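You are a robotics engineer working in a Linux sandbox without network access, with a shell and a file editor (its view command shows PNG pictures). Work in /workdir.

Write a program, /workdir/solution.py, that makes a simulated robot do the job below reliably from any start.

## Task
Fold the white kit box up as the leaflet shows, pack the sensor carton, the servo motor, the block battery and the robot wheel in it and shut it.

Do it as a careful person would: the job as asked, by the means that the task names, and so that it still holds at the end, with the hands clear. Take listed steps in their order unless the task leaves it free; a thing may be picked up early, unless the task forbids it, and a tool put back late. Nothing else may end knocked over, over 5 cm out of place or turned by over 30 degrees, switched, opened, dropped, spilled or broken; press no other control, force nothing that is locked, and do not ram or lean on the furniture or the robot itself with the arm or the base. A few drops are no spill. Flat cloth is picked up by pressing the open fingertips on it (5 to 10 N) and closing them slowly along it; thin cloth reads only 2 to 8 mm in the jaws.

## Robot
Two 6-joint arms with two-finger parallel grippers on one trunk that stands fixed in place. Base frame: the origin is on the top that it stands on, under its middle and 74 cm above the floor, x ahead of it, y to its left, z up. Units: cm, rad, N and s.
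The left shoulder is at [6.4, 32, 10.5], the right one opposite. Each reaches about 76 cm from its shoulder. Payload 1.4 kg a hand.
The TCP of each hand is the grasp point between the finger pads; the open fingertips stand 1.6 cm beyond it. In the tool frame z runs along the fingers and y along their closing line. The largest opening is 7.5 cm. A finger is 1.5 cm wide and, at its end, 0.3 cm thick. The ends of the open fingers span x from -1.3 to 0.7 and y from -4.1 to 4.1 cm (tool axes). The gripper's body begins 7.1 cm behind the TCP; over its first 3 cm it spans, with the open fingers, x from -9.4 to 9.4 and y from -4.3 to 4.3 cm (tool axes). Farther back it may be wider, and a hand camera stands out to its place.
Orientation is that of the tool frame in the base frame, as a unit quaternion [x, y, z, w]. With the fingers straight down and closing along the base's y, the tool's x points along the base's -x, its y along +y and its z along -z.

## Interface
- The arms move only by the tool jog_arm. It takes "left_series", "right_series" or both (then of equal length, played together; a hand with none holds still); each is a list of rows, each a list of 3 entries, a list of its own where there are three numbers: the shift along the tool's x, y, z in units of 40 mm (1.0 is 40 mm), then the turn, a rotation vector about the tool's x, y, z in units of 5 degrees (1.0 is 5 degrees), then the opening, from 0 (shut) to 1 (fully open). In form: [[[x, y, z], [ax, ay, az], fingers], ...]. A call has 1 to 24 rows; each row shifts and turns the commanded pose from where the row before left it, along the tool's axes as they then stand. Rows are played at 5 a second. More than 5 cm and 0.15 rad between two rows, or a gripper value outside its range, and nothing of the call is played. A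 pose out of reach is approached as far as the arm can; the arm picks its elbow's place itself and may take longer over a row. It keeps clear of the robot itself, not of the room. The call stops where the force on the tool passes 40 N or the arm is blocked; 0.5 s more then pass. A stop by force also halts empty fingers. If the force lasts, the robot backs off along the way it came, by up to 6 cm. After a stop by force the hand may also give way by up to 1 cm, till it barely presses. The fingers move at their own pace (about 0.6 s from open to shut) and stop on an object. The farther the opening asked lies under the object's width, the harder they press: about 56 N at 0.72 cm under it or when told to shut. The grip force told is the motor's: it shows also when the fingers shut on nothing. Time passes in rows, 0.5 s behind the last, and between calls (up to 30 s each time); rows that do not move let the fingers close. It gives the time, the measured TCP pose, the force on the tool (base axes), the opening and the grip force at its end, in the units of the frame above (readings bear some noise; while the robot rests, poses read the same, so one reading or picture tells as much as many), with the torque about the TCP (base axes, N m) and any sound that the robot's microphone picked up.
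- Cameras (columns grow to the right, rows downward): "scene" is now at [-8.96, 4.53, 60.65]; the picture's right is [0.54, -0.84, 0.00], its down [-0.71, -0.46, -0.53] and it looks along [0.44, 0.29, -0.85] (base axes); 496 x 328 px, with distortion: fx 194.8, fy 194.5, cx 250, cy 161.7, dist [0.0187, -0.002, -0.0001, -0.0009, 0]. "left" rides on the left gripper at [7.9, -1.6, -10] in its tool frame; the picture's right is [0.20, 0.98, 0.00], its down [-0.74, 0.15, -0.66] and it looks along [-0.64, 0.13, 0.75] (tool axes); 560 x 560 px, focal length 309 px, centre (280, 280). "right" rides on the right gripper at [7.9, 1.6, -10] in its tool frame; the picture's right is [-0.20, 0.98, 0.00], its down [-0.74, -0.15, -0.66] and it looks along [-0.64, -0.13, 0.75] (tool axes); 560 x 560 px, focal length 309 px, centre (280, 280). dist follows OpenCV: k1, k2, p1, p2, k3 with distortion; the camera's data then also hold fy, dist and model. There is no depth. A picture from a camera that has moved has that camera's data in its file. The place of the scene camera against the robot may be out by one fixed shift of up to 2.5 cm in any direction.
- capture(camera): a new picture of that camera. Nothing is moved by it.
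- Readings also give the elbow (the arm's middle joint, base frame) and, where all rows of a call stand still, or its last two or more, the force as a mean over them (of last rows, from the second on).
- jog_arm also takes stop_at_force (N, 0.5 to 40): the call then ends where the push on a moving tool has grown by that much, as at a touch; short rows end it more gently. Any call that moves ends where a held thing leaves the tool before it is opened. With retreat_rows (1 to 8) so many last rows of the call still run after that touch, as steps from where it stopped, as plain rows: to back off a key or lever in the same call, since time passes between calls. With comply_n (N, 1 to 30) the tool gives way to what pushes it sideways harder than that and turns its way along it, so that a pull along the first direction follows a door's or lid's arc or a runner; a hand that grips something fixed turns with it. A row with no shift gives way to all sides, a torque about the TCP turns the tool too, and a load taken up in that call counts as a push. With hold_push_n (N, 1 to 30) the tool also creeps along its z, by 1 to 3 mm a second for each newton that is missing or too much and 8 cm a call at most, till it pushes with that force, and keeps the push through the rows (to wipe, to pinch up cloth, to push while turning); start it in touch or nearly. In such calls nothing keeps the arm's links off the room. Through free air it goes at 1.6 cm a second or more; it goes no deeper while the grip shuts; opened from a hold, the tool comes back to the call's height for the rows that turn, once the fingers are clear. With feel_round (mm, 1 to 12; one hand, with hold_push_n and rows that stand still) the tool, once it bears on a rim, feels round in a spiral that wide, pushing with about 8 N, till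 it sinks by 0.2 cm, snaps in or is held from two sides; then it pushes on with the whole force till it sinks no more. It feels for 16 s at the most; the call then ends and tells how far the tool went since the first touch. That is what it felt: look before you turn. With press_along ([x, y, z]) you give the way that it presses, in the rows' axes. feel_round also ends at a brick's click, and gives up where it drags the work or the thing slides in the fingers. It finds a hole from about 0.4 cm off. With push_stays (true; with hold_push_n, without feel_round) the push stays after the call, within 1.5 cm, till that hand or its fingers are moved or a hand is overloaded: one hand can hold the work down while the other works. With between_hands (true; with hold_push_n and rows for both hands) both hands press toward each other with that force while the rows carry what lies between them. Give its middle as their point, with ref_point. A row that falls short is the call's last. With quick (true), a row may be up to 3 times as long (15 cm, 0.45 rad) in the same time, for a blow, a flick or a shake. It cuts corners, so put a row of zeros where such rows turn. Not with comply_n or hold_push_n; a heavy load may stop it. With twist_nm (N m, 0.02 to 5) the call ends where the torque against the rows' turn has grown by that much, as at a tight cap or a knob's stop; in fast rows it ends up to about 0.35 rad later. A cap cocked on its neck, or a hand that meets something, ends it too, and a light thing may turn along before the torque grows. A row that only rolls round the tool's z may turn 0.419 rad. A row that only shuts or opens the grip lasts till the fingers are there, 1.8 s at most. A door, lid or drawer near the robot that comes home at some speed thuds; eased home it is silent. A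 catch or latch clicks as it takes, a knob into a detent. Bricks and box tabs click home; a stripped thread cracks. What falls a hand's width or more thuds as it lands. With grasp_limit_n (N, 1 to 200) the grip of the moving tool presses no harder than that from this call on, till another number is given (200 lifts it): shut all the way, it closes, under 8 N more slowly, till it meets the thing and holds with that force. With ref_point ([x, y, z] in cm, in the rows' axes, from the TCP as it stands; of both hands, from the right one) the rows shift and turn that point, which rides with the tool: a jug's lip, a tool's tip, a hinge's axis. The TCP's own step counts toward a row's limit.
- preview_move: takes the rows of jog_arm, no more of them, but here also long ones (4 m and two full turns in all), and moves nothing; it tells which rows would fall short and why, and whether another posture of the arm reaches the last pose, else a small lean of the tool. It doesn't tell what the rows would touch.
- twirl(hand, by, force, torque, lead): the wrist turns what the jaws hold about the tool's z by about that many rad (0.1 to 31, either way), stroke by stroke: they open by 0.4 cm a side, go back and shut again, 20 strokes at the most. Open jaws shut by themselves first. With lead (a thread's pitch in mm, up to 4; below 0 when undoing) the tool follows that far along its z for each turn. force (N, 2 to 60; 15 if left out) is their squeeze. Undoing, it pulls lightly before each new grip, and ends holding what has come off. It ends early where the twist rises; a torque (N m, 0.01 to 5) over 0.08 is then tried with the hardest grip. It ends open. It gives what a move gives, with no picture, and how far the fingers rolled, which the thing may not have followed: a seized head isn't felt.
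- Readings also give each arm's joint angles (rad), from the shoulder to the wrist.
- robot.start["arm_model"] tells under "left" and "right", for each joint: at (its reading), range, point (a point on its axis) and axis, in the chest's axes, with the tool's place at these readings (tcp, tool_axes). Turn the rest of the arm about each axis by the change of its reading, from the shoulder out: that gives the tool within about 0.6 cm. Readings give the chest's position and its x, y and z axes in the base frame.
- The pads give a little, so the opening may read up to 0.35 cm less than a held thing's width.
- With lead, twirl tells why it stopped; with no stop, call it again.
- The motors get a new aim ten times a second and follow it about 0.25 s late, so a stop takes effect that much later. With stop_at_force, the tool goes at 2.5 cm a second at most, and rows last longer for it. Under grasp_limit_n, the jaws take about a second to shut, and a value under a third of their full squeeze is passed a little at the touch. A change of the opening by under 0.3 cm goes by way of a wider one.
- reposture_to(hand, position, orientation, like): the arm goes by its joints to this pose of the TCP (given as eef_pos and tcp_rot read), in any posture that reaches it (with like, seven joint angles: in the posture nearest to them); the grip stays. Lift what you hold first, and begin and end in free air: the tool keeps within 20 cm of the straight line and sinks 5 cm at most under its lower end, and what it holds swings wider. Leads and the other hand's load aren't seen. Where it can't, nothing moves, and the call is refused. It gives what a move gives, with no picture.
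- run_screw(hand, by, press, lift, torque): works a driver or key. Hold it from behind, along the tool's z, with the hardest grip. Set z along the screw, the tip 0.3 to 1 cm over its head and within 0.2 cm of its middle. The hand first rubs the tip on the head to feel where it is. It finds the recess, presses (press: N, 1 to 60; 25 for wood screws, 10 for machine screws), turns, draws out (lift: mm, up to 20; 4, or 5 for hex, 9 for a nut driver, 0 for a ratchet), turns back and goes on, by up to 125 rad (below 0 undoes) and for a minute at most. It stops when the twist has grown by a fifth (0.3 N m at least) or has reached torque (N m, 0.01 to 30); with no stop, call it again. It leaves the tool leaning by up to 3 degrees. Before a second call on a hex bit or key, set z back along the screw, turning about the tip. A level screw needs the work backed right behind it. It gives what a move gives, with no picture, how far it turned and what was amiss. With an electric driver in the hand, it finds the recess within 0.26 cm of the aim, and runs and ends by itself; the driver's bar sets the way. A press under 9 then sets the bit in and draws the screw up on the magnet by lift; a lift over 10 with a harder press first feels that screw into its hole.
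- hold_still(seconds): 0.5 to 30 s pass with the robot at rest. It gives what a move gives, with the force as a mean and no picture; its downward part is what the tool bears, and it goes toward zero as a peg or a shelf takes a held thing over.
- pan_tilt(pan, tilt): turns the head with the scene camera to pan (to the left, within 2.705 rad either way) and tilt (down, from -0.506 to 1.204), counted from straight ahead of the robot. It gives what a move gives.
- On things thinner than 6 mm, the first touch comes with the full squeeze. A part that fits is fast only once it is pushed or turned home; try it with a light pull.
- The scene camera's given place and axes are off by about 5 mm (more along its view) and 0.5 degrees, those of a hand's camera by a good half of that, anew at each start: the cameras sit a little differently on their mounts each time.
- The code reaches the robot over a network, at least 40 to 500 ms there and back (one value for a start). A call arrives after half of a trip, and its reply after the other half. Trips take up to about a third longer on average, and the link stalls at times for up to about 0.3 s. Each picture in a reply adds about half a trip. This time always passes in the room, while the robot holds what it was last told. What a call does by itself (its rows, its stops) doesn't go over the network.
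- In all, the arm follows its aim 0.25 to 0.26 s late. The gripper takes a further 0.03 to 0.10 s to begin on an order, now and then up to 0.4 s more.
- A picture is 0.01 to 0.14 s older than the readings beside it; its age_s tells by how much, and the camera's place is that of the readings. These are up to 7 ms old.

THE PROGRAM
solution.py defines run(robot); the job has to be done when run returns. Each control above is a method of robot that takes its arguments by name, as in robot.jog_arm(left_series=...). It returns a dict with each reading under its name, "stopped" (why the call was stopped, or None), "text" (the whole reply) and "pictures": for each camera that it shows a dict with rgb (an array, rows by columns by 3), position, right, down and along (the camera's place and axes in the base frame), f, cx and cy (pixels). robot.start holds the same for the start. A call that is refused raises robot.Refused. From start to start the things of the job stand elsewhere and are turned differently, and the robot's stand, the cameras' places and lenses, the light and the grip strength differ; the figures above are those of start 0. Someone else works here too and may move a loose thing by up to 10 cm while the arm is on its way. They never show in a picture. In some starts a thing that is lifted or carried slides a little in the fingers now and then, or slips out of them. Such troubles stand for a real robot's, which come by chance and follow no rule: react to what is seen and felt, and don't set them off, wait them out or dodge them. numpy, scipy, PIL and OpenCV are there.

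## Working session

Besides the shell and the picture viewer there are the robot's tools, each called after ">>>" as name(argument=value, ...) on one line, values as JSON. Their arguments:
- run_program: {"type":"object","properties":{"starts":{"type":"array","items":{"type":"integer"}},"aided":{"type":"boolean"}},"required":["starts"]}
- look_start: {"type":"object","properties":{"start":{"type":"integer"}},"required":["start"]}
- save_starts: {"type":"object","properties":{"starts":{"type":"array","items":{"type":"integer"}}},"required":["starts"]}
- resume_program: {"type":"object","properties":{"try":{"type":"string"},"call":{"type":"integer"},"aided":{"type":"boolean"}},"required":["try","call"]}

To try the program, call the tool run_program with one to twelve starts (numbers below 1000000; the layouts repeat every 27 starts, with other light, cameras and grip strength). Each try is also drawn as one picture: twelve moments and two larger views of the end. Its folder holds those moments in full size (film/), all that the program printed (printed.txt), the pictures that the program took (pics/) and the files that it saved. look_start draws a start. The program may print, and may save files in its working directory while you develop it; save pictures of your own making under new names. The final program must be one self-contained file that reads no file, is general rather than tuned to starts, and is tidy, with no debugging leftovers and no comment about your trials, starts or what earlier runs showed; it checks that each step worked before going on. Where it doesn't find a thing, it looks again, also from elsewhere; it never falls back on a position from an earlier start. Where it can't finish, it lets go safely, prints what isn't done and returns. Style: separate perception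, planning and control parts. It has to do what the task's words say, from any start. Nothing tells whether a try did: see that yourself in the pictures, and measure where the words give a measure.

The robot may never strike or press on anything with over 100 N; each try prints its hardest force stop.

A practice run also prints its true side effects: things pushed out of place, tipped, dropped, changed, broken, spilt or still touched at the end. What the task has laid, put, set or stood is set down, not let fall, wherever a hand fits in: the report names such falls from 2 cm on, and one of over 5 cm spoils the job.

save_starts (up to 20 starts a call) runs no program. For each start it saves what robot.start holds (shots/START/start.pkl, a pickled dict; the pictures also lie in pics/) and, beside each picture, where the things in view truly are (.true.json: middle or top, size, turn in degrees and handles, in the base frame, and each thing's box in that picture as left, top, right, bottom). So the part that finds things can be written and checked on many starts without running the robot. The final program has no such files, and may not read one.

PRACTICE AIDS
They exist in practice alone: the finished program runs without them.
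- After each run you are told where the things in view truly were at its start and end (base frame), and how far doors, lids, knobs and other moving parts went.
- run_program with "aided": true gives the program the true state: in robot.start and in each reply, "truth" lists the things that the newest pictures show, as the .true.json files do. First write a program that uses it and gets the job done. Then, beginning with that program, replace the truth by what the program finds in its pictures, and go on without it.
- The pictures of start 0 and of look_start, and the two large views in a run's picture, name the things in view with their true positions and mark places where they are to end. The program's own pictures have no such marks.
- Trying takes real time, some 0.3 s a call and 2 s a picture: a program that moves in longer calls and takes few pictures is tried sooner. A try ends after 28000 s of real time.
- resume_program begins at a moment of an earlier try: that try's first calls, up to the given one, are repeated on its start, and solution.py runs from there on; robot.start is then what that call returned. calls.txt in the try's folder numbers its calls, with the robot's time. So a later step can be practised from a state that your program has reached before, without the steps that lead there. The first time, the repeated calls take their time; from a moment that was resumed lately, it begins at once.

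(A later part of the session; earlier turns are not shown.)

```bash
cd /workdir && cat >> tools/lib.py <<'EOF'

class Fake:
    def __init__(s,run,call=10**6):
        s.log,s.S=load(run); s.E=s.estimate=estimate_at(s.S,call); s.room=Room(s.E); s.room.table_edges,s.room.walls,solids,s.tray=s.S['room']
        for k,faces in solids.items(): s.room.solids[k]=Solid.__new__(Solid); s.room.solids[k].faces=faces
        s.planner=Planner(s.E,s.room); s.angles=s.E.angles
def ang(A): return ' '.join('%s%.0f'%(SHORT[k],a) for k,a in A.items() if abs(a)>1)
def call_at(log,t): return next(i for i,x in enumerate(log) if x[2].get('time',0)>=t)
EOF
cat > /tmp/a.py <<'EOF'
exec(open('/workdir/tools/lib.py').read())
d=Fake('050_start118')
for c,h,b,T in d.S['looks'][-12:]:
    E=pickle.loads(b); print(c,h,'before:',ang(E['angles']),'| true',ang(T))
t=EdgeLift(d.angles,'inner wall'); why(d,t); print(d.planner.choose(t)[0])
EOF
python3 /tmp/a.py; grep "look" runs/050_start118/out.txt | tail -12; sed -n 176,425p src/b_track.py
```

```text
106 right before: S+94 fe+-39 be+-1 S-6 | true S-4 S+94 fe+-39 be+-39
115 right before: S+94 fe+-39 be+-1 S-17 | true S-12 S+94 fe+-39 be+-39
118 left before: S+94 fe+-39 be+-39 S-13 | true S-12 S+94 fe+-39 be+-39
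122 right before: S+94 fe+-39 be+-39 S-13 | true S-12 S+94 fe+-39 be+-39
151 right before: S+94 fe+-39 be+-39 S-83 | true S-81 fe--1 be--1 S+94 fe+-39 be+-39
157 right before: S+94 fe+-39 be+-39 S-82 be--1 | true S-81 fe--1 be--1 S+94 fe+-39 be+-39
165 right before: S+88 fe+-39 be+-39 S-82 be--1 | true S-80 fe--1 be--1 S+89 fe+-38 be+-39
168 left before: S+88 fe+-39 be+-39 S-80 be--1 | true S-80 fe--1 be--1 S+89 fe+-38 be+-39
180 left before: WT11 IW11 S+88 fe+-39 be+-39 S-83 be--1 | true IW12 S-80 fe--1 be--1 S+89 fe+-38 be+-39
182 left before: WT4 IW7 S+90 fe+-38 be+-40 S-22 be--1 | true IW12 S-80 fe--1 be--1 S+89 fe+-38 be+-39
186 right before: WT5 IW7 S+90 fe+-38 be+-40 S-33 | true IW12 S-80 fe--1 be--1 S+89 fe+-38 be+-39
188 right before: FW4 WT2 IW2 S+90 fe+-38 be+-40 S-81 | true IW12 S-80 fe--1 be--1 S+89 fe+-38 be+-39
-0.6 left (1, 0, 0) [(1.2, 0), (4.1, 17), (11.8, 15), (-0.6, 10)] 19 [ 0.76  0.74  1.    1.41  1.53 -0.29]
-0.6 left (1, 0, -1.6) [(0.5, 0), (4.1, 17), (11.7, 15), (-0.6, 10)] 19 [ 0.77  0.84  0.83  1.48  1.53 -0.28]
-0.6 left (1, 0, 1.6) [(1.7, 0), (4.1, 17), (12.0, 15), (-0.6, 10)] 19 [ 0.75  0.66  1.13  1.36  1.53 -0.3 ]
-inf
  look l True 187 0.81 be+-1~2(-39)
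  look r True 76 0.97 be+-1~2(-39)
  look r True 74 0.96 be+-1~2(-39)
  look l True 155 0.83 WT4~5(1) IW7~6(12) S-22~2(80)
  look l True 87 0.76 WT5~5(1) IW7~6(12) S-33~1(80)
  look r True 81 0.94 FW4~5(0) IW2~9(12)
  look r True 139 0.95 FW4~5(0) IW2~9(12)

# The hinges whose angles are sought together.
HINGE_GROUPS = [FRONT_PARTS, ('back wall', 'lid')] + [(name,) for name in WALLS + FRONT_EARS + BACK_EARS + LID_EDGES]

SPRUNG_FRONT = dict(zip(FRONT_PARTS, (50, 5, 76)))  # how the front rests once it has been rolled and has not caught
SPRUNG_LID = {'back wall': 52, 'lid': 50}
Fit = collections.namedtuple('Fit', 'x angles covariance edges weight support score')


class EdgeFit:
    """Fits the camera's pose in the box frame and some hinge angles to the card's edges in a picture."""

    SURPRISE = 9  # how much better angles that were not expected have to match

    def __init__(self, view, eye, axes, angles, hinges, covariance):
        self.view, self.eye, self.axes, self.angles, self.hinges = view, eye, axes, angles, hinges
        self.prior, self.prior_weight = covariance, np.linalg.inv(covariance)
        self.image = np.log(view.rgb[..., 2].astype(np.float32) + 25)
        self.sharp, self.brown = cv2.GaussianBlur(self.image, (0, 0), 0.8), brown_lines(view)
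        self.to_brown = np.minimum(cv2.distanceTransform((self.brown < 0.5).astype(np.uint8), cv2.DIST_L2, 3), 99)
        self.rng = np.random.default_rng(0)

    def state(self, x):
        angles = {**self.angles, **{name: self.angles.get(name, 0) + a for name, a in zip(self.hinges, x[6:])}}
        return self.eye + x[:3], from_rotvec(x[3:6]) @ self.axes, angles

    def edges(self, x):
        eye, axes, angles = self.state(x)
        edges = Edges(self.view, eye, axes, angles)
        return edges, edges.shifts(eye, self.hinges)

    def near_brown(self, pixels, reach):
        return np.exp(-0.5 * (nearest(self.to_brown, pixels) / reach) ** 2)

    def search(self, x, covariance, blur, count, keep):
        """The best few of many random guesses, judged on a blurred picture."""
        edges, shifts = self.edges(x)
        pick = self.rng.permutation(len(edges.pixels))[:160]
        soft = cv2.GaussianBlur(self.image, (0, 0), blur)
        slope = np.dstack([cv2.Sobel(soft, cv2.CV_32F, 1, 0), cv2.Sobel(soft, cv2.CV_32F, 0, 1)]) * blur / 8
        slope[self.view.hidden > 0] = 0
        slope[[0, -1]], slope[:, [0, -1]] = 0, 0
        steps = self.rng.standard_normal((count, len(x))) @ np.linalg.cholesky(covariance).T
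        steps[0] = 0
        moved = (steps @ shifts[pick].reshape(-1, len(x)).T).reshape(count, -1, 2)
        fall = -(nearest(slope, edges.pixels[pick] + moved) * edges.normals[pick]).sum(-1)
        score = np.tanh(np.where(edges.darkens[pick], fall, abs(fall) / 2) / 0.05) @ (1 - edges.cut[pick])
        score += 2 * self.near_brown(edges.cut_pixels[pick] + moved, blur) @ edges.cut[pick]
        score -= 0.3 * (((x + steps) @ self.prior_weight) * (x + steps)).sum(1)
        return x + steps[distinct(score, moved, 2 * blur, keep)]

    def refine(self, x, reaches=(8, 6, 4, 3, 2)):
        """Draws each edge to the nearest step in the picture, in ever shorter reaches."""
        for reach in reaches:
            edges, shifts = self.edges(x)
            offsets = np.arange(-reach - 1, reach + 1.01, 0.5)
            across = edges.normals[:, None] * offsets[:, None]
            values = sample(self.sharp, edges.pixels[:, None] + across)
            fall = values[:, :-2] - values[:, 2:]
            fall = np.where(edges.darkens[:, None], fall, abs(fall))
            trust = 1 - 0.8 * edges.cut[:, None] * (1 - self.near_brown(edges.cut_pixels[:, None] + across[:, 1:-1], 1.5))
            best = (trust * np.minimum(fall, 0.12 + fall / 8) * np.exp(-0.5 * (offsets[1:-1] / reach) ** 2))[:, 1:-1].argmax(1) + 1
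            rows = np.arange(len(best))
            before, peak, after = (fall[rows, best + k] for k in (-1, 0, 1))
            found = offsets[best + 1] + 0.25 * np.clip((after - before) / (2 * peak - before - after + 1e-6), -2, 2)
            strength = np.clip((peak - 0.015) / 0.03, 0, 1) * trust[rows, best]
            J = np.einsum('ni,nik->nk', edges.normals, shifts)
            step = np.zeros(len(x))
            for _ in range(5):
                weight = strength * (0.3 + 0.7 * edges.darkens) / (1 + ((found - J @ step) / (0.3 * reach)) ** 2) / max(1.5, reach / 3) ** 2
                information = J.T @ (J * weight[:, None]) + self.prior_weight
                step = np.linalg.solve(information, J.T @ (weight * found) - self.prior_weight @ x)
            x = x + step
        stepped = (abs(found - J @ step) < 1.0) & (peak > 0.03)
        matched = np.maximum(stepped * (1 - 0.3 * edges.cut), (edges.cut > 0.2) * self.near_brown(edges.cut_pixels + shifts @ step, 1.2))
        score, weight = edges.weight @ (2 * matched - 0.8) - 0.5 * x @ self.prior_weight @ x, edges.weight.sum()
        return Fit(x, self.state(x)[2], np.linalg.inv(information), edges, weight, edges.weight @ matched / (weight + 1e-9), score)

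    def rivals(self, fit, group):
        """Other angles for a group of hinges, anywhere in their range, at which their edges would lie on brown lines."""
        eye, axes, angles = self.state(fit.x)
        now = np.array([angles[name] for name in group])
        tried = np.vstack([now, self.rng.uniform(-60 if group[0] in FRONT_EARS + BACK_EARS else -3, 125 if len(group) == 1 else 100,
                                                 ((160, 1200, 5000)[len(group) - 1], len(group)))])
        placed, faces = {PANELS[group[0]].parent: placement(PANELS[group[0]].parent, angles)}, []
        for i in CARRIED[group[0]]:
            name, panel = list(PANELS.items())[i]
            (R, t), S = placed[panel.parent], turn(panel.axis, np.radians(tried[:, group.index(name)] if name in group else angles[name]))
            placed[name] = R, t = R @ S, t + np.einsum('...ij,...j->...i', R, panel.pivot - S @ panel.pivot)
            points, outward = (values[EDGE_PANEL == i][::2] @ np.swapaxes(R, 1, 2) for values in (EDGE_POINT, EDGE_OUTWARD))
            faces.append(cut_faces(self.view, eye, axes, points + t[:, None], outward))
        pixels, cut = (np.concatenate(parts, 1) for parts in zip(*faces))
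        score = (cut * (2 * self.near_brown(pixels, 2.5 + len(group) / 2) - 0.5)).sum(1)
        score[(abs(tried - now).max(1) < 5) | (score < max(2, 0.8 * score[0]))] = -np.inf
        return [dict(zip(group, tried[k])) for k in distinct(score, pixels, 8, len(group) + 1)]

    def refit(self, fit, angles):
        """The fit that comes of starting from these angles."""
        fitter, index = copy.copy(self), [6 + self.hinges.index(name) for name in angles]
        fitter.angles, fitter.prior, x = {**self.angles, **angles}, self.prior.copy(), fit.x.copy()
        fitter.prior[index, index], x[index] = 100, 0
        fitter.prior_weight = np.linalg.inv(fitter.prior)
        return fitter, fitter.refine(x, (5, 4, 3, 2))

    def solve(self, hints):
        x = np.zeros(len(self.prior))
        edges, shifts = self.edges(x)
        if len(edges.pixels) < 20:
            return None
        spread = np.sqrt(np.einsum('nik,kl,nil->n', shifts, self.prior, shifts).mean())
        starts, covariance = [x], self.prior * 1.5
        for blur, count in ((6, 8000), (3, 3000)):
            if spread > blur:
                starts = [y for start in starts for y in self.search(start, covariance, blur, count, 5 if len(starts) == 1 else 1)]
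                J = shifts.reshape(-1, len(x))
                covariance = np.linalg.inv(self.prior_weight + 3 * J.T @ J / len(J) / (2 * blur) ** 2)
        fit = max((self.refine(start) for start in starts), key=lambda fit: fit.score)
        fitter, spreads = self, dict(zip(self.hinges, np.sqrt(np.diag(self.prior))[6:]))
        for group in [group for group in HINGE_GROUPS if group[0] in self.hinges]:
            hinted = [{name: hint[name] for name in group} for hint in hints if group[0] in hint and max(spreads[name] for name in group) > 2.5]
            for angles in [hint for hint in hinted if any(abs(hint[name] - fit.angles[name]) > 6 for name in group)] + fitter.rivals(fit, group):
                other_fitter, other = fitter.refit(fit, angles)
                surprise = min(sum(((other.angles[name] - self.angles[name]) / spreads[name]) ** 2 / 2 for name in group), self.SURPRISE)
                if other.score - 1 - surprise * (1 + (min(spreads[name] for name in group) < 2)) > fit.score:
                    fitter, fit = other_fitter, other
        return fit


def distinct(score, pixels, apart, count):
    """The best few guesses whose pixels lie well apart."""
    chosen = []
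    for k in np.argsort(-score)[:200]:
        if len(chosen) < count and np.isfinite(score[k]) and all(np.linalg.norm(pixels[k] - pixels[j], axis=1).mean() > apart for j in chosen):
            chosen.append(k)
    return chosen


class Estimate:
    """A Kalman filter over the errors of both arms and the pose of the box on the table.

    Each arm has 18 errors: its joints' zeros, the seat of its hand and the seat of its base.
    """

    ARM_SPREAD = np.r_[[0.012] * 3, [0.04] * 3, [0.25] * 3, [0.02] * 3, [0.3] * 3, [0.01] * 3]
    PICTURE_SPREAD = np.r_[[0.07] * 3, [0.003] * 3]
    SLOT = {'left': slice(0, 18), 'right': slice(18, 36), 'box': slice(36, 39)}

    def __init__(self):
        self.x = np.zeros(39)
        self.covariance = np.diag(np.r_[self.ARM_SPREAD, self.ARM_SPREAD, 1, 1, 1] ** 2)
        self.camera_seat = {hand: np.zeros(3) for hand in HANDS}
        self.angles = {name: 0.0 for name in HINGES}
        self.former, self.angle_spread = dict(self.angles), dict(self.angles)

    @property
    def origin(self):
        return np.array([*self.x[36:38], 0])

    @property
    def heading(self):
        return turn(Z, self.x[38])

    def place_box(self, pose, shift, twist):
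        self.x[36:] = pose
        self.covariance[36:], self.covariance[:, 36:] = 0, 0
        self.box_may_have_moved(shift, twist)

    def box_may_have_moved(self, shift, twist):
        self.covariance[36:, 36:] += np.diag([shift, shift, twist]) ** 2

    def doubt_everything(self):
        self.box_may_have_moved(1.8, 0.1)
        self.angle_spread = {name: spread and max(spread, 5) for name, spread in self.angle_spread.items()}

    def expect(self, name, angle, spread):
        self.former[name], self.angles[name], self.angle_spread[name] = self.angles[name], angle, spread

    @staticmethod
    def sensitivity(hand, q, at):
        points, _, _, R = arm_chain(hand, q)
        seat = np.block([[R, -skew(at - points[-1]) @ R], [0 * R, R]])
        base = np.block([[np.eye(3), -skew(at - shoulder(hand) * [1, 1, 0])], [0 * R, np.eye(3)]])
        return np.hstack([jacobian(hand, q, at), seat, base])

    def true_pose(self, hand, q):
        """Where the TCP truly is when the joints read q."""
        x = self.x[self.SLOT[hand]]
        points, _, _, R = arm_chain(hand, q + x[:6])
        wrist, R, lean = points[-1] + R @ x[6:9], R @ from_rotvec(x[9:12]), from_rotvec(x[15:])
        foot = shoulder(hand) * [1, 1, 0]
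        return foot + x[12:15] + lean @ (wrist + R @ (WRIST_TO_TCP - self.camera_seat[hand]) - foot), lean @ R

    def joints_for(self, hand, p, R):
        """The joint readings at which the TCP truly has this pose."""
        x = self.x[self.SLOT[hand]]
        foot, lean = shoulder(hand) * [1, 1, 0], from_rotvec(x[15:])
        wrist = foot + (p - R @ (WRIST_TO_TCP - self.camera_seat[hand]) - foot - x[12:15]) @ lean
        R = lean.T @ R @ from_rotvec(x[9:12]).T
        return inverse(hand, wrist + R @ (WRIST_TO_TCP - x[6:9]), R)[0] - x[:6]

    def correct(self, view, hand, q):
        """Moves the camera of a hand's picture to where it truly is."""
        (p, R), (true_p, true_R) = forward(hand, q), self.true_pose(hand, q)
        view.position = true_p + true_R @ ((view.position - p) @ R + self.camera_seat[hand])
        view.axes = true_R @ R.T @ view.axes

    def observation(self, hand, q, position):
        """How the state moves a hand camera against the box, in the box's axes."""
        H = np.zeros((6, 39))
        H[:, self.SLOT[hand]] = self.sensitivity(hand, q, position)
        H[:2, 36:38], H[:3, 38], H[5, 38] = -np.eye(2), np.cross(position - self.origin, Z), -1
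        return np.kron(np.eye(2), self.heading.T) @ H

    def prior(self, view, hand, q):
        """The hinges that may have turned, and how unsure they and the camera's pose against the box are."""
        H = self.observation(hand, q, view.position)
        hinges = [name for group in HINGE_GROUPS if any(self.angle_spread[name] for name in group) for name in group]
        prior = np.diag(np.r_[self.PICTURE_SPREAD, [max(self.angle_spread[name], 0.5) for name in hinges]] ** 2)
        prior[:6, :6] += H @ self.covariance @ H.T
        return H, hinges, prior

    def doubt_after(self, view, hand, q, wanted):
        """How unsure the wanted hinges would be after this view, and how many points of edges it would show."""
        _, hinges, prior = self.prior(view, hand, q)
        eye = (view.position - self.origin) @ self.heading
        edges = Edges(view, eye, self.heading.T @ view.axes, self.angles)
        J = np.einsum('ni,nik->nk', edges.normals, edges.shifts(eye, hinges)) * np.maximum(0.3 * edges.cut, np.where(edges.darkens, 0.12, 0.05))[:, None]
        spread = np.sqrt(np.diag(np.linalg.inv(J.T @ J + np.linalg.inv(prior))))[6:]
        return sum(spread[hinges.index(name)] for name in wanted if name in hinges), edges.weight.sum()

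    def fit_box(self, view, hand, q, least_support):
        """Fits the box in a corrected picture and takes in what that tells: True if it matches, None if too little of it is in view."""
        H, hinges, prior = self.prior(view, hand, q)
        fit = self.last_fit = EdgeFit(view, (view.position - self.origin) @ self.heading, self.heading.T @ view.axes, self.angles, hinges, prior).solve([self.former, SPRUNG_FRONT, SPRUNG_LID])
        if fit is None or fit.weight < 25:
            return None
        if fit.support < least_support or fit.x[:6] @ np.linalg.solve(prior[:6, :6], fit.x[:6]) > 60:
            return False
        gain = self.covariance @ H.T @ np.linalg.inv(prior[:6, :6])
        self.x = self.x + gain @ fit.x[:6]
        self.covariance = self.covariance - gain @ (prior[:6, :6] - fit.covariance[:6, :6]) @ gain.T
        self.angles = fit.angles
        for name, variance in zip(hinges, np.diag(fit.covariance)[6:]):
            self.angle_spread[name] = max(np.sqrt(variance), 0.7)
        return True


def hide_robot(view, arms):
    """Hides the mast, the feet and these balls of the arms."""
    for balls in [MAST, (np.array([shoulder(hand) * [1, 1, 0.4] for hand in HANDS]), [5.5] * 2), *arms]:
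```

```bash
cd /workdir; ls; wc -l src/*.py; ls runs | tail -20
```

```text
__pycache__
dev
exp
last.sh
mim
mk.sh
old
pics
runs
shots
solution.py
src
start0
tools
view
   234 src/a_geometry.py
   464 src/b_track.py
   234 src/b_zscene.py
   239 src/c_plan.py
   667 src/c_shapes.py
   278 src/c_zplanner.py
   165 src/d_control.py
   729 src/e_job.py
     4 src/f_run.py
  3014 total
046_start98
046_start99
047_start11
048_start0
049_start3
050_start108
050_start109
050_start111
050_start112
050_start113
050_start115
050_start118
050_start119
050_start121
050_start124
050_start129
050_start133
051_start108
052_start108
053_start108
```

```bash
cd /workdir; cat src/e_job.py
```

```text
# ======================================================================================================
# The job
# ======================================================================================================

class Failed(Exception):
    pass


class Changed(Exception):
    """A look has shown that things are not as a plan took them to be."""


class Job:
    MOST_TIME = 4000

    def __init__(self, robot):
        self.robot, self.estimate = robot, Estimate()
        self.arms, self.room = Arms(robot, self.estimate), Room(self.estimate)
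        self.planner = Planner(self.estimate, self.room)
        self.holding, self.parts, self.packed, self.tray = {}, {}, set(), None
        self.lifts, self.tries = collections.Counter(), collections.Counter()
        self.task, self.choice, self.undone = None, None, {}

    @property
    def angles(self):
        return self.estimate.angles

    def note(self, tag, hand=None):
        pass

    # --- looking with the head ---

    def head_views(self, pans, tilt=1.0):
        views = []
        for pan in np.clip(pans, -2.7, 2.7):
            self.robot.pan_tilt(pan=float(pan), tilt=tilt)
            views.append(View(self.robot.capture(camera='scene')['pictures']['scene']))
            hide_robot(views[-1], [self.balls(hand) for hand in HANDS])
        return views

    def views_of(self, place, offsets=(-0.5, 0.5)):
        return self.head_views(np.arctan2(place[1], place[0] + 16) + np.array(offsets))

    def scan_room(self):
        """Finds the table, the walls, the blank, the leaflet and the tray; where one does not show, again with the arms drawn in."""
        views = self.head_views(np.linspace(2.4, -2.4, 7))
        edges = table_edges(views)
        self.room.furnish(edges, [beyond(edge, edges, views) for edge in edges])
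        leaflet_showed = 0.3
        for tilt in (1.1, 0.9, None):
            (box, box_shows), (tray, tray_shows) = find_box(views, self.angles, edges), find_tray(views, edges)
            self.estimate.place_box(box, 1.0, 0.03)
            self.place_tray(tray)
            for view in views:
                view.hide(set_at(np.vstack([panel.outline for panel in PANELS.values()]) @ np.eye(2, 3), box))
            leaflet, leaflet_shows = find_leaflet(views, edges, np.array([0 * X, *map(shoulder, HANDS), self.estimate.origin, tray * [1, 1, 0]]))
            if leaflet_shows > leaflet_showed:
                self.room.solids['leaflet'], leaflet_showed = Solid(leaflet + unit(leaflet - leaflet.mean(0))), leaflet_shows
            self.note('room %s box %s %.2f tray %s %.2f leaflet %s %.2f' % (edges[:, 2].round(), box * [1, 1, 57.3], box_shows, tray[:2], tray_shows, leaflet.mean(0)[:2], leaflet_shows))
            if box_shows > 0.5 and tray_shows > 0.4 and (leaflet_shows > 0.4 or tilt != 1.1):
                return
            if tilt:
                self.park_both()
                views = self.head_views(np.linspace(-2, 2, 6), tilt)
        raise Failed('the flat box or the tray is nowhere to be seen')

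    def place_tray(self, pose):
        self.tray, self.room.solids['tray'] = pose, Solid(set_at(block(TRAY_SIZE + [1, 1, 1.2]), pose))

    def check_tray(self, views):
        pose, shows = find_tray(views, self.room.table_edges, self.tray)
        if shows > 0.5:
            self.place_tray(pose)

    def refind_box(self):
        """Seeks the box with the head camera; where it does not show clearly, again with the arms drawn in."""
        for least in (0.6, 0.3):
            pose, shows = find_box(self.views_of(self.estimate.origin), self.angles, self.room.table_edges, self.estimate.x[36:])
            self.note('refind %s %.2f' % (pose * [1, 1, 57.3], shows))
            if shows > least:
                self.planner.forgive()
                return self.estimate.place_box(pose, 1.0, 0.05)
            self.park_both()

    # --- looking with the hands ---

    def balls(self, hand):
        return arm_balls(hand, self.arms.joints(hand), self.arms.width(hand))

    def hand_view(self, hand):
        view, (p, R) = View(self.robot.capture(camera=hand)['pictures'][hand]), self.arms.pose(hand)
        view.stated = copy.copy(view)
        self.estimate.correct(view, hand, self.arms.joints(hand))
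        hide_own_hand(view, p, R, self.arms.width(hand))
        hide_robot(view, [self.balls(OTHER[hand])])
        if hand in self.arms.carrying:
            view.hide(p + block((5.5, self.arms.width(hand), 2.4)) @ R.T)
        return view

    def look(self, hand):
        """Fits the box in a new picture: True if it matches, False if not, None if too little of it is in view."""
        self.view, q = self.hand_view(hand), self.arms.joints(hand)
        seen = self.estimate.fit_box(self.view, hand, q, 0.63)
        if seen is False:
            self.estimate.doubt_everything()
            seen = self.estimate.fit_box(self.view, hand, q, 0.52)
        return seen

    def confirm(self, hand, hinges=()):
        """Makes sure, just before a hand goes to the card, that the box and these hinges are as planned."""
        pose, angle = self.estimate.x[36:].copy(), sum(self.angles[name] for name in hinges)
        if self.look(hand) is False:
            raise Changed('the box is not where it was')
        if Moves.apart(pose, self.estimate.x[36:]) > 2.5 or abs(sum(self.angles[name] for name in hinges) - angle) > 9:
            raise Changed('the box has moved')

    def survey(self, hand, hinges=()):
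        """Looks at the box from where its place and these hinges show best, and from elsewhere till they are sure."""
        sure = {name: 7.5 if name == 'inner wall' else 4 for name in hinges if name != 'wall top'}
        matches, believed = 0, self.estimate.x[36:].copy()
        for tried in range(7):
            if tried == 3 and OTHER[hand] not in self.arms.carrying:
                self.park_both()
                hand = OTHER[hand]
            q = self.planner.viewpoint(hand, hinges, self.arms.goal[hand], self.balls(OTHER[hand]), tried > 0)
            if q is not None:
                with contextlib.suppress(Blocked):
                    self.go_to(hand, q, 0.0)
            seen = self.look(hand)
            matches += bool(seen)
            if matches > 1 or matches and (tried > 3 or all(self.estimate.angle_spread[name] < limit for name, limit in sure.items())):
                return
            if not matches and tried % 2:
                self.refind_box()
            elif not matches and tried:
                self.estimate.place_box(believed, 1.5, 0.08)
        raise Failed('the box does not show as it should')

    def calibrate(self, hand):
        """Learns an arm's errors from views of the flat box, and its camera's seat from where the open fingers show."""
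        greys = []
        for q in self.planner.calibration_postures(hand, self.balls(OTHER[hand])):
            with contextlib.suppress(Blocked):
                self.go_to(hand, q, FULL_OPENING)
                if self.look(hand) is False:
                    self.refind_box()
                    self.go_to(hand, q, FULL_OPENING)
                    self.look(hand)
                greys.append(self.view.rgb.mean(2))
                stated = self.view.stated, *self.arms.read_pose(hand)
        error = camera_seat_error(np.percentile(greys, 70, axis=0).astype(np.float32), *stated) if greys else None
        if error is not None:
            self.estimate.camera_seat[hand] = error
        self.park(hand)

    def overlook(self, place, elsewhere=False):
        """A view from above of this place with the nearer hand's camera, or with the other's; None if neither gets there."""
        for hand in sorted(HANDS, key=lambda hand: -SIDE[hand] * place[1]):
            self.park(OTHER[hand])
            q = self.planner.overlook(hand, place * [1, 1, 0], self.arms.goal[hand], self.balls(OTHER[hand]), elsewhere)
            if q is not None:
                with contextlib.suppress(Blocked):
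                    self.go_to(hand, q, 0.0)
                    if np.linalg.norm((place - self.estimate.origin)[:2]) < 10:
                        self.look(hand)
                    return self.hand_view(hand)
        return None

    def see_part(self, view, name):
        """The place and the yaw of a part in a hand's view, or None."""
        near = spot_part([view], name, self.room.table_edges)
        if near is not None:
            place, yaw, overlap = fit_part(view, name, near)
            self.note('see %s %s %.0f %.2f' % (name, place[:2], np.degrees(yaw), overlap))
            if overlap > 0.5 and (abs(view.project(place + block((5, 5, 2))) / view.size - 0.5) < 0.5).all():
                return place, yaw
        return None

    def find_parts(self, names, places):
        """Looks for these parts at these places, then all over the table, and then at these places from elsewhere."""
        def look_at(place, elsewhere=False):
            view = self.overlook(place, elsewhere) if place is not None and missing else None
            for name in list(missing) if view else ():
                if found := self.see_part(view, name):
                    self.parts[name] = Part(name, *found)
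                    missing.remove(name)

        missing = list(names)
        for place in places:
            look_at(place)
        if missing:
            self.park_both()
            views = self.head_views((-1.6, -0.8, 0, 0.8, 1.6))
            self.check_tray(views)
            for name in list(missing):
                look_at(spot_part(views, name, self.room.table_edges))
        for place in places * 2:
            look_at(place, True)
        return missing

    # --- moving ---

    def on_box(self, stops):
        return [stop.seen_from(self.estimate.origin, self.estimate.heading) for stop in stops]

    def here(self, hand):
        p, R = self.estimate.true_pose(hand, self.arms.goal[hand])
        heading = self.estimate.heading
        return Stop((p - self.estimate.origin) @ heading, heading.T @ R, self.arms.opening[hand], np.zeros(3))

    def follow(self, hand, stops, grip_limit=None):
        self.arms.follow({hand: self.on_box(stops)}, grip_limit)

    def glide(self, hand, stops, step=1.5):
        self.follow(hand, through([self.here(hand)] + stops, step))

    def steer(self, hand, stops):
        """Pushes card along an arc of stops. The aim stays just ahead of the hand, and the force grows till the card gives."""
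        places, offset, share, at = np.array([stop.place for stop in stops]), np.zeros(3), 1.0, 0
        ahead = unit(np.gradient(places, axis=0))
        for _ in stops:
            part = stops[at + 1:at + 3]
            self.follow(hand, [stop.but(place=stop.place + offset, force=share * stop.force) for stop in part])
            lag, give = (vector @ self.estimate.heading for vector in self.arms.lag_and_give(hand, *self.on_box(part[-1:])))
            errors = places - (part[-1].place - lag)
            at = np.linalg.norm(errors[max(at - 2, 0):at + 6], axis=1).argmin() + max(at - 2, 0)
            self.note('steer %d/%d %.1f %s' % (at, len(stops), share, offset.round(1)), hand)
            if at > len(stops) - 3:
                break
            share = np.clip(share + lag @ ahead[at] / (abs(give @ ahead[at]) + 1), 0.4, 2.2)
            offset = np.clip(0.9 * offset + 0.7 * (errors[at] - ahead[at] * (errors[at] @ ahead[at])), -1.5, 1.5)
        return stops[-1].shifted(offset)

    def missing_force(self, hand, stop):
        """How much harder a hand has to push to get to this stop."""
        way = unit(stop.force)
        lag, give = (vector @ self.estimate.heading @ way for vector in self.arms.lag_and_give(hand, *self.on_box([stop.but(force=way)])))
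        return (abs(lag) > 0.08) * lag / (give + 0.05)

    def lean_on(self, hand, stop, seconds):
        """Brings a hand to a stop against the spring of the card and keeps it there, with whatever force that takes."""
        way, force, until = unit(stop.force), 0.8 * np.linalg.norm(stop.force), self.arms.reading['time'] + seconds + 2
        while (left := until - self.arms.reading['time']) > 0.5:
            self.follow(hand, [stop.but(force=force * way)])
            before, force = force, np.clip(force + self.missing_force(hand, stop), 0, 13)
            if force == before:
                self.arms.wait(np.clip(left - 1, 0.5, 5))

    def go_to(self, hand, q, opening):
        self.let_go(hand)
        width, margin = max(opening, self.arms.width(hand)), 2
        if hand in self.arms.carrying:
            width, margin, opening = FULL_OPENING, 2.6, self.arms.opening[hand]
        for _ in range(2):
            way = self.room.route(hand, self.arms.goal[hand], q, width, self.balls(OTHER[hand]), margin)
            if way is not None:
                return self.arms.travel(hand, way, opening)
            if OTHER[hand] in self.holding or q is PARKED:
                break
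            self.park(OTHER[hand])
        raise Blocked(f'no free way for the {hand} arm')

    def fly(self, hand, stop):
        stop, = self.on_box([stop])
        self.go_to(hand, within_limits(hand, self.estimate.joints_for(hand, stop.tcp, stop.axes)), stop.opening)

    def park(self, hand):
        if np.abs(PARKED - self.arms.goal[hand]).max() > 0.01:
            self.go_to(hand, PARKED, self.arms.opening[hand])

    def park_both(self):
        for hand in sorted(HANDS, key=lambda hand: hand in self.holding):
            with contextlib.suppress(Blocked):
                self.park(hand)
        for hand in HANDS:
            self.park(hand)

    def hold(self, hand, stop):
        now = self.holding.get(hand)
        if now is None or not np.allclose(now.tcp, stop.tcp) or not np.allclose(now.axes, stop.axes):
            self.let_go(OTHER[hand])
            self.park(OTHER[hand])
            self.planner.bad_holds.append((hand, stop.place))
            self.fly(hand, way_into(stop)[0])
            self.planner.bad_holds.pop()
            self.confirm(hand)
            self.planner.bad_holds.append((hand, stop.place))
            self.glide(hand, way_into(stop)[1:-2])
            if stop.place[2] > 1:
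                self.arms.settle(hand)
            self.glide(hand, way_into(stop)[-2:])
            self.note('holds', hand)
            self.check_hold(hand, stop)
            self.planner.bad_holds.pop()
        elif not np.allclose(now.force, stop.force):
            self.follow(hand, between(now, stop))
        self.holding[hand] = stop

    def check_hold(self, hand, stop):
        if self.arms.lag_and_give(hand, *self.on_box([stop]))[0][2] > 1.5:
            raise Blocked(f'the {hand} hand has slipped off')

    def let_go(self, hand):
        stop = self.holding.pop(hand, None)
        if stop is not None:
            self.follow(hand, through(way_into(stop)[::-1], 2))

    def withdraw(self):
        """Gets both hands off the card after a move has gone wrong."""
        for hand in sorted(HANDS, key=lambda hand: hand in self.holding):
< truncated lines 313-417 >
...d(hand, leave, task.outcome)

    def bend(self, task):
        """Follows a task's arc, and keeps the card bent for a while so that it springs back less."""
        hand, (arc, leave) = self.begin(task)
        self.follow(hand, arc)
        self.note('bent', hand)
        if task.dwell:
            self.arms.wait(task.dwell)
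        self.end(hand, leave, task.outcome)

    def overbend(self, task):
        hand, (closer, arc, leave) = self.begin(task)
        self.follow(hand, closer)
        self.lean_on(hand, self.steer(hand, arc), task.dwell)
        self.note('held', hand)
        self.end(hand, leave, task.outcome)

    def square(self, task):
        hand, (grip, _, leave) = self.begin(task)
        self.follow(hand, grip * 3, 40)
        self.arms.wait(4)
        self.note('gripped', hand)
        self.end(hand, leave, task.outcome)

    def roll_front(self, task):
        hand, (arc, shut) = self.begin(task)
        option, clicks = self.choice[2], self.arms.clicks
        self.follow(hand, arc)
        self.note('bent', hand)
        self.follow(hand, shut * 2, 200)
        self.note('shut', hand)
        pinch = shut[0]
        for _ in range(3):
            if self.arms.clicks > clicks or not 0.6 < self.arms.width(hand) < 1.6:
                break
            pinch = self.latch_front(hand, pinch, FrontLatch(task.angles, hand, *option[:2], option[3]))
        latched = self.arms.clicks > clicks
        free = pinch.but(opening=3.0 if latched else FULL_OPENING)
        self.end(hand, [free] * 3 + between(free, from_above(free, 8), 2), task.outcome if latched else task.undone)

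    def latch_front(self, hand, pinch, task):
        """Presses the wall top down with the other hand; the pinch is eased meanwhile, so that the inner wall can sink."""
        other, clicks = OTHER[hand], self.arms.clicks
        self.let_go(other)
        self.park(other)
        choice = self.planner.choose(task)[1]
        if choice is None:
            return pinch
        better, (hover, over, above, last, press) = task.pinch(*choice[1]), way_into(choice[2])
        if not np.allclose(better.axes, pinch.axes):
            self.follow(hand, [pinch.but(opening=2.0)] * 2 + between(pinch.but(opening=2.0), better.but(opening=2.0), 0.7))
            self.follow(hand, [better] * 3)
        self.holding[hand], eased = better, better.but(opening=self.arms.width(hand) + 0.4)
        self.fly(other, hover)
        self.glide(other, [over, above])
        self.arms.settle(other)
        self.follow(other, [last])
        self.note('top', other)
        for force in (12, 22, 28):
            press = press.but(force=-force * (Z + 0.2 * X))
            with contextlib.suppress(OutOfReach):
                self.follow(other, between(last, press))
            last = press
            if force > 20:
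                rocked = better.but(axes=turn(Y, -0.2) @ better.axes)
                self.follow(hand, [eased] * 3 + [better] * 3)
                self.note('eased', hand)
                if force > 25 and self.arms.clicks < clicks + 2:
                    self.follow(hand, between(better, rocked, 1, 0.04) + [rocked.but(opening=eased.opening)] * 2 + [eased] * 2 + [better] * 3)
                    self.note('rocked', hand)
        self.holding = {other: press}
        self.park(other)
        return better

    def lift_lid(self, task):
        hand, (grip, lift, leave) = self.begin(task)
        self.follow(hand, grip, 15)
        self.follow(hand, lift)
        self.note('bent', hand)
        self.end(hand, leave, task.outcome)

    def option_for(self, task):
        choice = self.planner.choose(task)[1]
        if choice is None:
            raise Changed('the hands do not reach it')
        return choice[1]

    def shut_lid(self, task):
        """One hand swings the lid down and backs it, the other tucks the flap in; then the first presses the lid home."""
        hand, (arc,) = self.begin(task)
        other, press = OTHER[hand], task.sequel(hand, self.choice[2])
        tuck, (backing, lower, *keeping, home, leave) = press.sequel(hand, ()), press.legs()
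        tucking = tuck.legs(*self.option_for(tuck))
        self.follow(hand, arc)
        self.note('bent', hand)
        self.follow(hand, between(arc[-1], backing[0]) + backing)
        self.arms.wait(task.dwell)
        self.note('backing', hand)
        self.expect({name: (press.still[name], 5) for name in task.hinges})
        before = self.arms.lag_and_give(hand, *self.on_box(backing[-1:]))[0]
        self.let_go(other)
        self.holding[hand] = backing[-1]
        self.estimate.x[36:38] += (before - self.arms.lag_and_give(hand, *self.on_box(backing[-1:]))[0])[:2]
        self.follow(hand, lower)
        self.note('free', hand)
        self.tuck_flap(other, tucking, keeping)
        self.follow(hand, home)
        self.note('home', hand)
        self.lean_on(hand, home[-1], 15)
        self.note('pressed', hand)
        del self.holding[hand]
        self.end(hand, leave, task.outcome)

    def tuck_flap(self, hand, legs, backing):
        """Folds the flap in against the other hand, and takes it down."""
        approach, *legs = legs
        self.fly(hand, approach[0])
        self.glide(hand, approach)
        self.arms.settle(hand)
        self.note('at flap', hand)
        self.follow(hand, between(approach[-1], legs[0][0], 0.7))
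        for own, others in zip(legs, backing):
            self.arms.follow({hand: self.on_box(own), OTHER[hand]: self.on_box(others)})
            self.note('tuck', OTHER[hand])
            self.note('tuck', hand)

    def perform(self, task):
        actions = {EdgeLift: self.lift_edge, Overbend: self.overbend, EarFold: self.bend, Square: self.square,
                   FrontRoll: self.roll_front, LidLift: self.lift_lid, LidSwing: self.bend, LidShut: self.shut_lid}
        actions[type(task)](task)

    def attempt(self, action, *arguments):
        """Does an action; where an arm is stopped on the way or things have changed, it frees the hands and looks at the box anew."""
        if self.arms.reading['time'] > self.MOST_TIME:
            raise Failed('it takes too long')
        self.task, self.choice, self.undone = None, (0, 'left', None), {}
        try:
            action(*arguments)
        except (Blocked, Changed) as trouble:
            self.note('BLOCKED ' + str(trouble)[:80])
            doubtful = self.task.outcome if self.task else {}
            if isinstance(trouble, Blocked):
                if self.task:
                    self.planner.distrust(self.task, *self.choice[1:], 0.8)
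                self.expect({**{name: (self.angles[name], 12) for name in doubtful}, **self.undone})
                self.withdraw()
            with contextlib.suppress(Blocked):
                self.put_back()
                self.survey(self.choice[1], doubtful)

    def fold_up(self, stages):
        """Does what is left of these stages, always the earliest first, moving the box where the hands do not reach."""
        moves, last = 0, None
        while due := [(i, name) for i, (names, kinds) in enumerate(stages) for name in names
                      if any(kind.due(self.angles, name, self.tries[kinds, name]) for kind in kinds)]:
            stage, name = due[0]
            plans = [list(itertools.islice(agenda(self.angles, stages[stage:], name, self.tries), 4)) for i, name in due if i == stage]
            tasks = next((plan for plan in plans if self.planner.worth_at(plan[:1])), None)
            name, kinds = (tasks or plans[0])[0].name, stages[stage][1]
            self.tries[kinds, name] += bool(tasks)
            moves = 0 if tasks else moves + 1
            if self.tries[kinds, name] > 5 * len(kinds) + 2 or moves > 6:
                raise Failed(f'the {name if isinstance(name, str) else name[0]} ' + ('does not stay folded' if tasks else 'is out of reach'))
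            self.note(f'== {type(tasks[0]).__name__ if tasks else "move"} {name}')
            if tasks:
                self.attempt(self.perform, tasks[0])
                if (kinds, name) != last:
                    self.planner.lenience, last = 0.0, (kinds, name)
            else:
                self.attempt(self.make_room, plans[0])

    # --- packing ---

    def pack_all(self):
        """Packs the parts in their order, and looks into the box at the end to see that all lie right."""
        self.expect({name: (self.angles[name], 0) for name in FRONT_PARTS + FRONT_EARS})
        last_seen = dict.fromkeys(PARTS, self.tray)
        for _ in range(20):
            name = next((name for name in PARTS if name not in self.packed), None)
            if name is None and self.check_packed():
                return
            if name is not None:
                if name not in self.parts:
                    unknown = [other for other in PARTS if other not in self.parts and other not in self.packed]
                    self.attempt(self.find_parts, unknown, [last_seen[name]] + [self.estimate.origin] * (last_seen[name] is not self.tray))
                if name in self.parts:
                    last_seen[name] = self.parts[name].place
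                    self.note('== pack ' + name)
                    self.attempt(self.pack, name)
        raise Failed('not all parts lie in the box')

    def check_packed(self):
        """Looks for all parts; those that show elsewhere than well inside the box have to be packed anew."""
        self.parts = {}
        self.attempt(self.find_parts, PARTS, [self.estimate.origin])
        self.parts = {name: part for name, part in self.parts.items() if not part.packed(self.estimate.origin, self.estimate.heading)}
        self.packed = set(PARTS) - set(self.parts)
        return not self.parts

    def pack(self, name):
        """Takes a part up and sets it down in the box, or first moves the box to where that can be done."""
        part = self.parts[name]
        if part.packed(self.estimate.origin, self.estimate.heading) and np.linalg.norm(self.on_table(part.slot) - part.place) < 1.2:
            return self.packed.add(self.parts.pop(name).name)
        others = [other for other in self.parts.values() if other is not part]
        tasks = [Pack(self.angles, part, hand, self.planner.grips(hand, part, others)) for hand in HANDS]
        (worth, choice), task = max(((self.planner.choose(task), task) for task in tasks), key=lambda pair: (pair[0][0], len(pair[1].options)))
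        if not task.options:
            raise Failed(f'the {name} is out of reach')
        if choice is None:
            return self.make_room([task])
        hand, option = choice[:2]
        self.choice, self.task = (worth, hand, option), task
        self.planner.distrust(task, hand, option, 0.3)
        self.let_go(hand)
        self.park(OTHER[hand])
        if self.take(hand, part, option):
            self.set_down(hand, task, option)
            self.packed.add(name)

    def on_table(self, spot):
        return self.estimate.origin + self.estimate.heading @ [*spot, CARD]

    def take(self, hand, part, option):
        """Takes a part up, unless a last look shows that it lies otherwise than planned."""
        self.fly(hand, from_above(self.at_part(part, option), 9))
        view = self.hand_view(hand)
        del self.parts[part.name]
        if found := self.see_part(view, part.name):
            moved, (part, turned) = np.linalg.norm(found[0] - part.place), part.seen_at(*found)
            if moved > 2.5 or turned > 0.25:
                self.parts[part.name] = part
                return False
        else:
            near = spot_part([view], part.name, self.room.table_edges)
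            self.tries[part.name] += 1
            if self.tries[part.name] < 2 or near is None or np.linalg.norm(near - part.place) > 2:
                return False
        grip = self.at_part(part, option)
        self.glide(hand, [from_above(grip, 5), grip.shifted(2.2 * Z)])
        self.arms.settle(hand)
        self.glide(hand, [grip], 0.7)
        self.note('ready', hand)
        shut = grip.but(opening=part.narrowest(option[0]) - 1.4)
        self.follow(hand, [shut] * 3, 25)
        self.note('taken', hand)
        if not part.narrowest(option[0]) - 0.85 < self.arms.width(hand) < part.across(option[0]) + 0.45:
            raise Blocked(f'the {part.name} is not between the fingers')
        self.arms.carrying[hand] = part, option
        self.glide(hand, [from_above(shut, Pack.HEIGHT)])
        return True

    def set_down(self, hand, task, option):
        (approach, down, leave), width = task.legs(*option), self.arms.width(hand)
        self.fly(hand, approach[0])
        self.confirm(hand)
        self.glide(hand, approach)
        self.arms.settle(hand)
        if self.arms.width(hand) < width - 0.7:
            self.arms.carrying.clear()
            raise Blocked(f'the {task.name} has slipped out')
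        self.follow(hand, down)
        self.note('down', hand)
        self.arms.carrying.clear()
        self.follow(hand, leave[:-1] + between(*leave[-2:], 1.5), 200)

    def put_back(self):
        """Sets what a hand still carries down where it was taken."""
        for hand, (part, option) in list(self.arms.carrying.items()):
            free = self.at_part(part, option)
            shut = free.but(opening=self.arms.opening[hand])
            self.fly(hand, from_above(shut, Pack.HEIGHT))
            self.glide(hand, [shut.shifted(Z), shut], 1)
            self.arms.carrying.clear()
            self.follow(hand, [free] * 3 + between(free, from_above(free, 9), 1.5), 200)

    def at_part(self, part, option):
        heading = self.estimate.heading
        return part.grip(*option[:2]).seen_from((part.place - self.estimate.origin) @ heading, heading.T @ part.axes)

    # --- the whole job ---

    def shut(self):
        """Shuts the lid, and sees that it stays shut with the hands clear."""
        while True:
            self.fold_up([LAST_STAGE])
            self.park_both()
            self.arms.wait(10)
            self.estimate.expect('lid', self.angles['lid'], 6)
            self.survey(self.choice[1], ['lid'])
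            if not LidShut.due(self.angles, 'lid', 0):
                return

    def prepare(self):
        self.scan_room()
        self.park_both()
        for hand in sorted(HANDS, key=lambda hand: -SIDE[hand] * self.estimate.origin[1]):
            self.calibrate(hand)

    def carry_out(self):
        steps = [('find the things', self.prepare), ('fold the box up', lambda: self.fold_up(STAGES)),
                 ('pack the parts', self.pack_all), ('shut the lid', self.shut)]
        try:
            while steps:
                steps[0][1]()
                del steps[0]
        except (Failed, Blocked) as trouble:
            print(f'Not done: {", ".join(name for name, _ in steps)} ({trouble}).')
            self.withdraw()
        for clear in (self.put_back, self.park_both):
            with contextlib.suppress(Blocked):
                clear()
```

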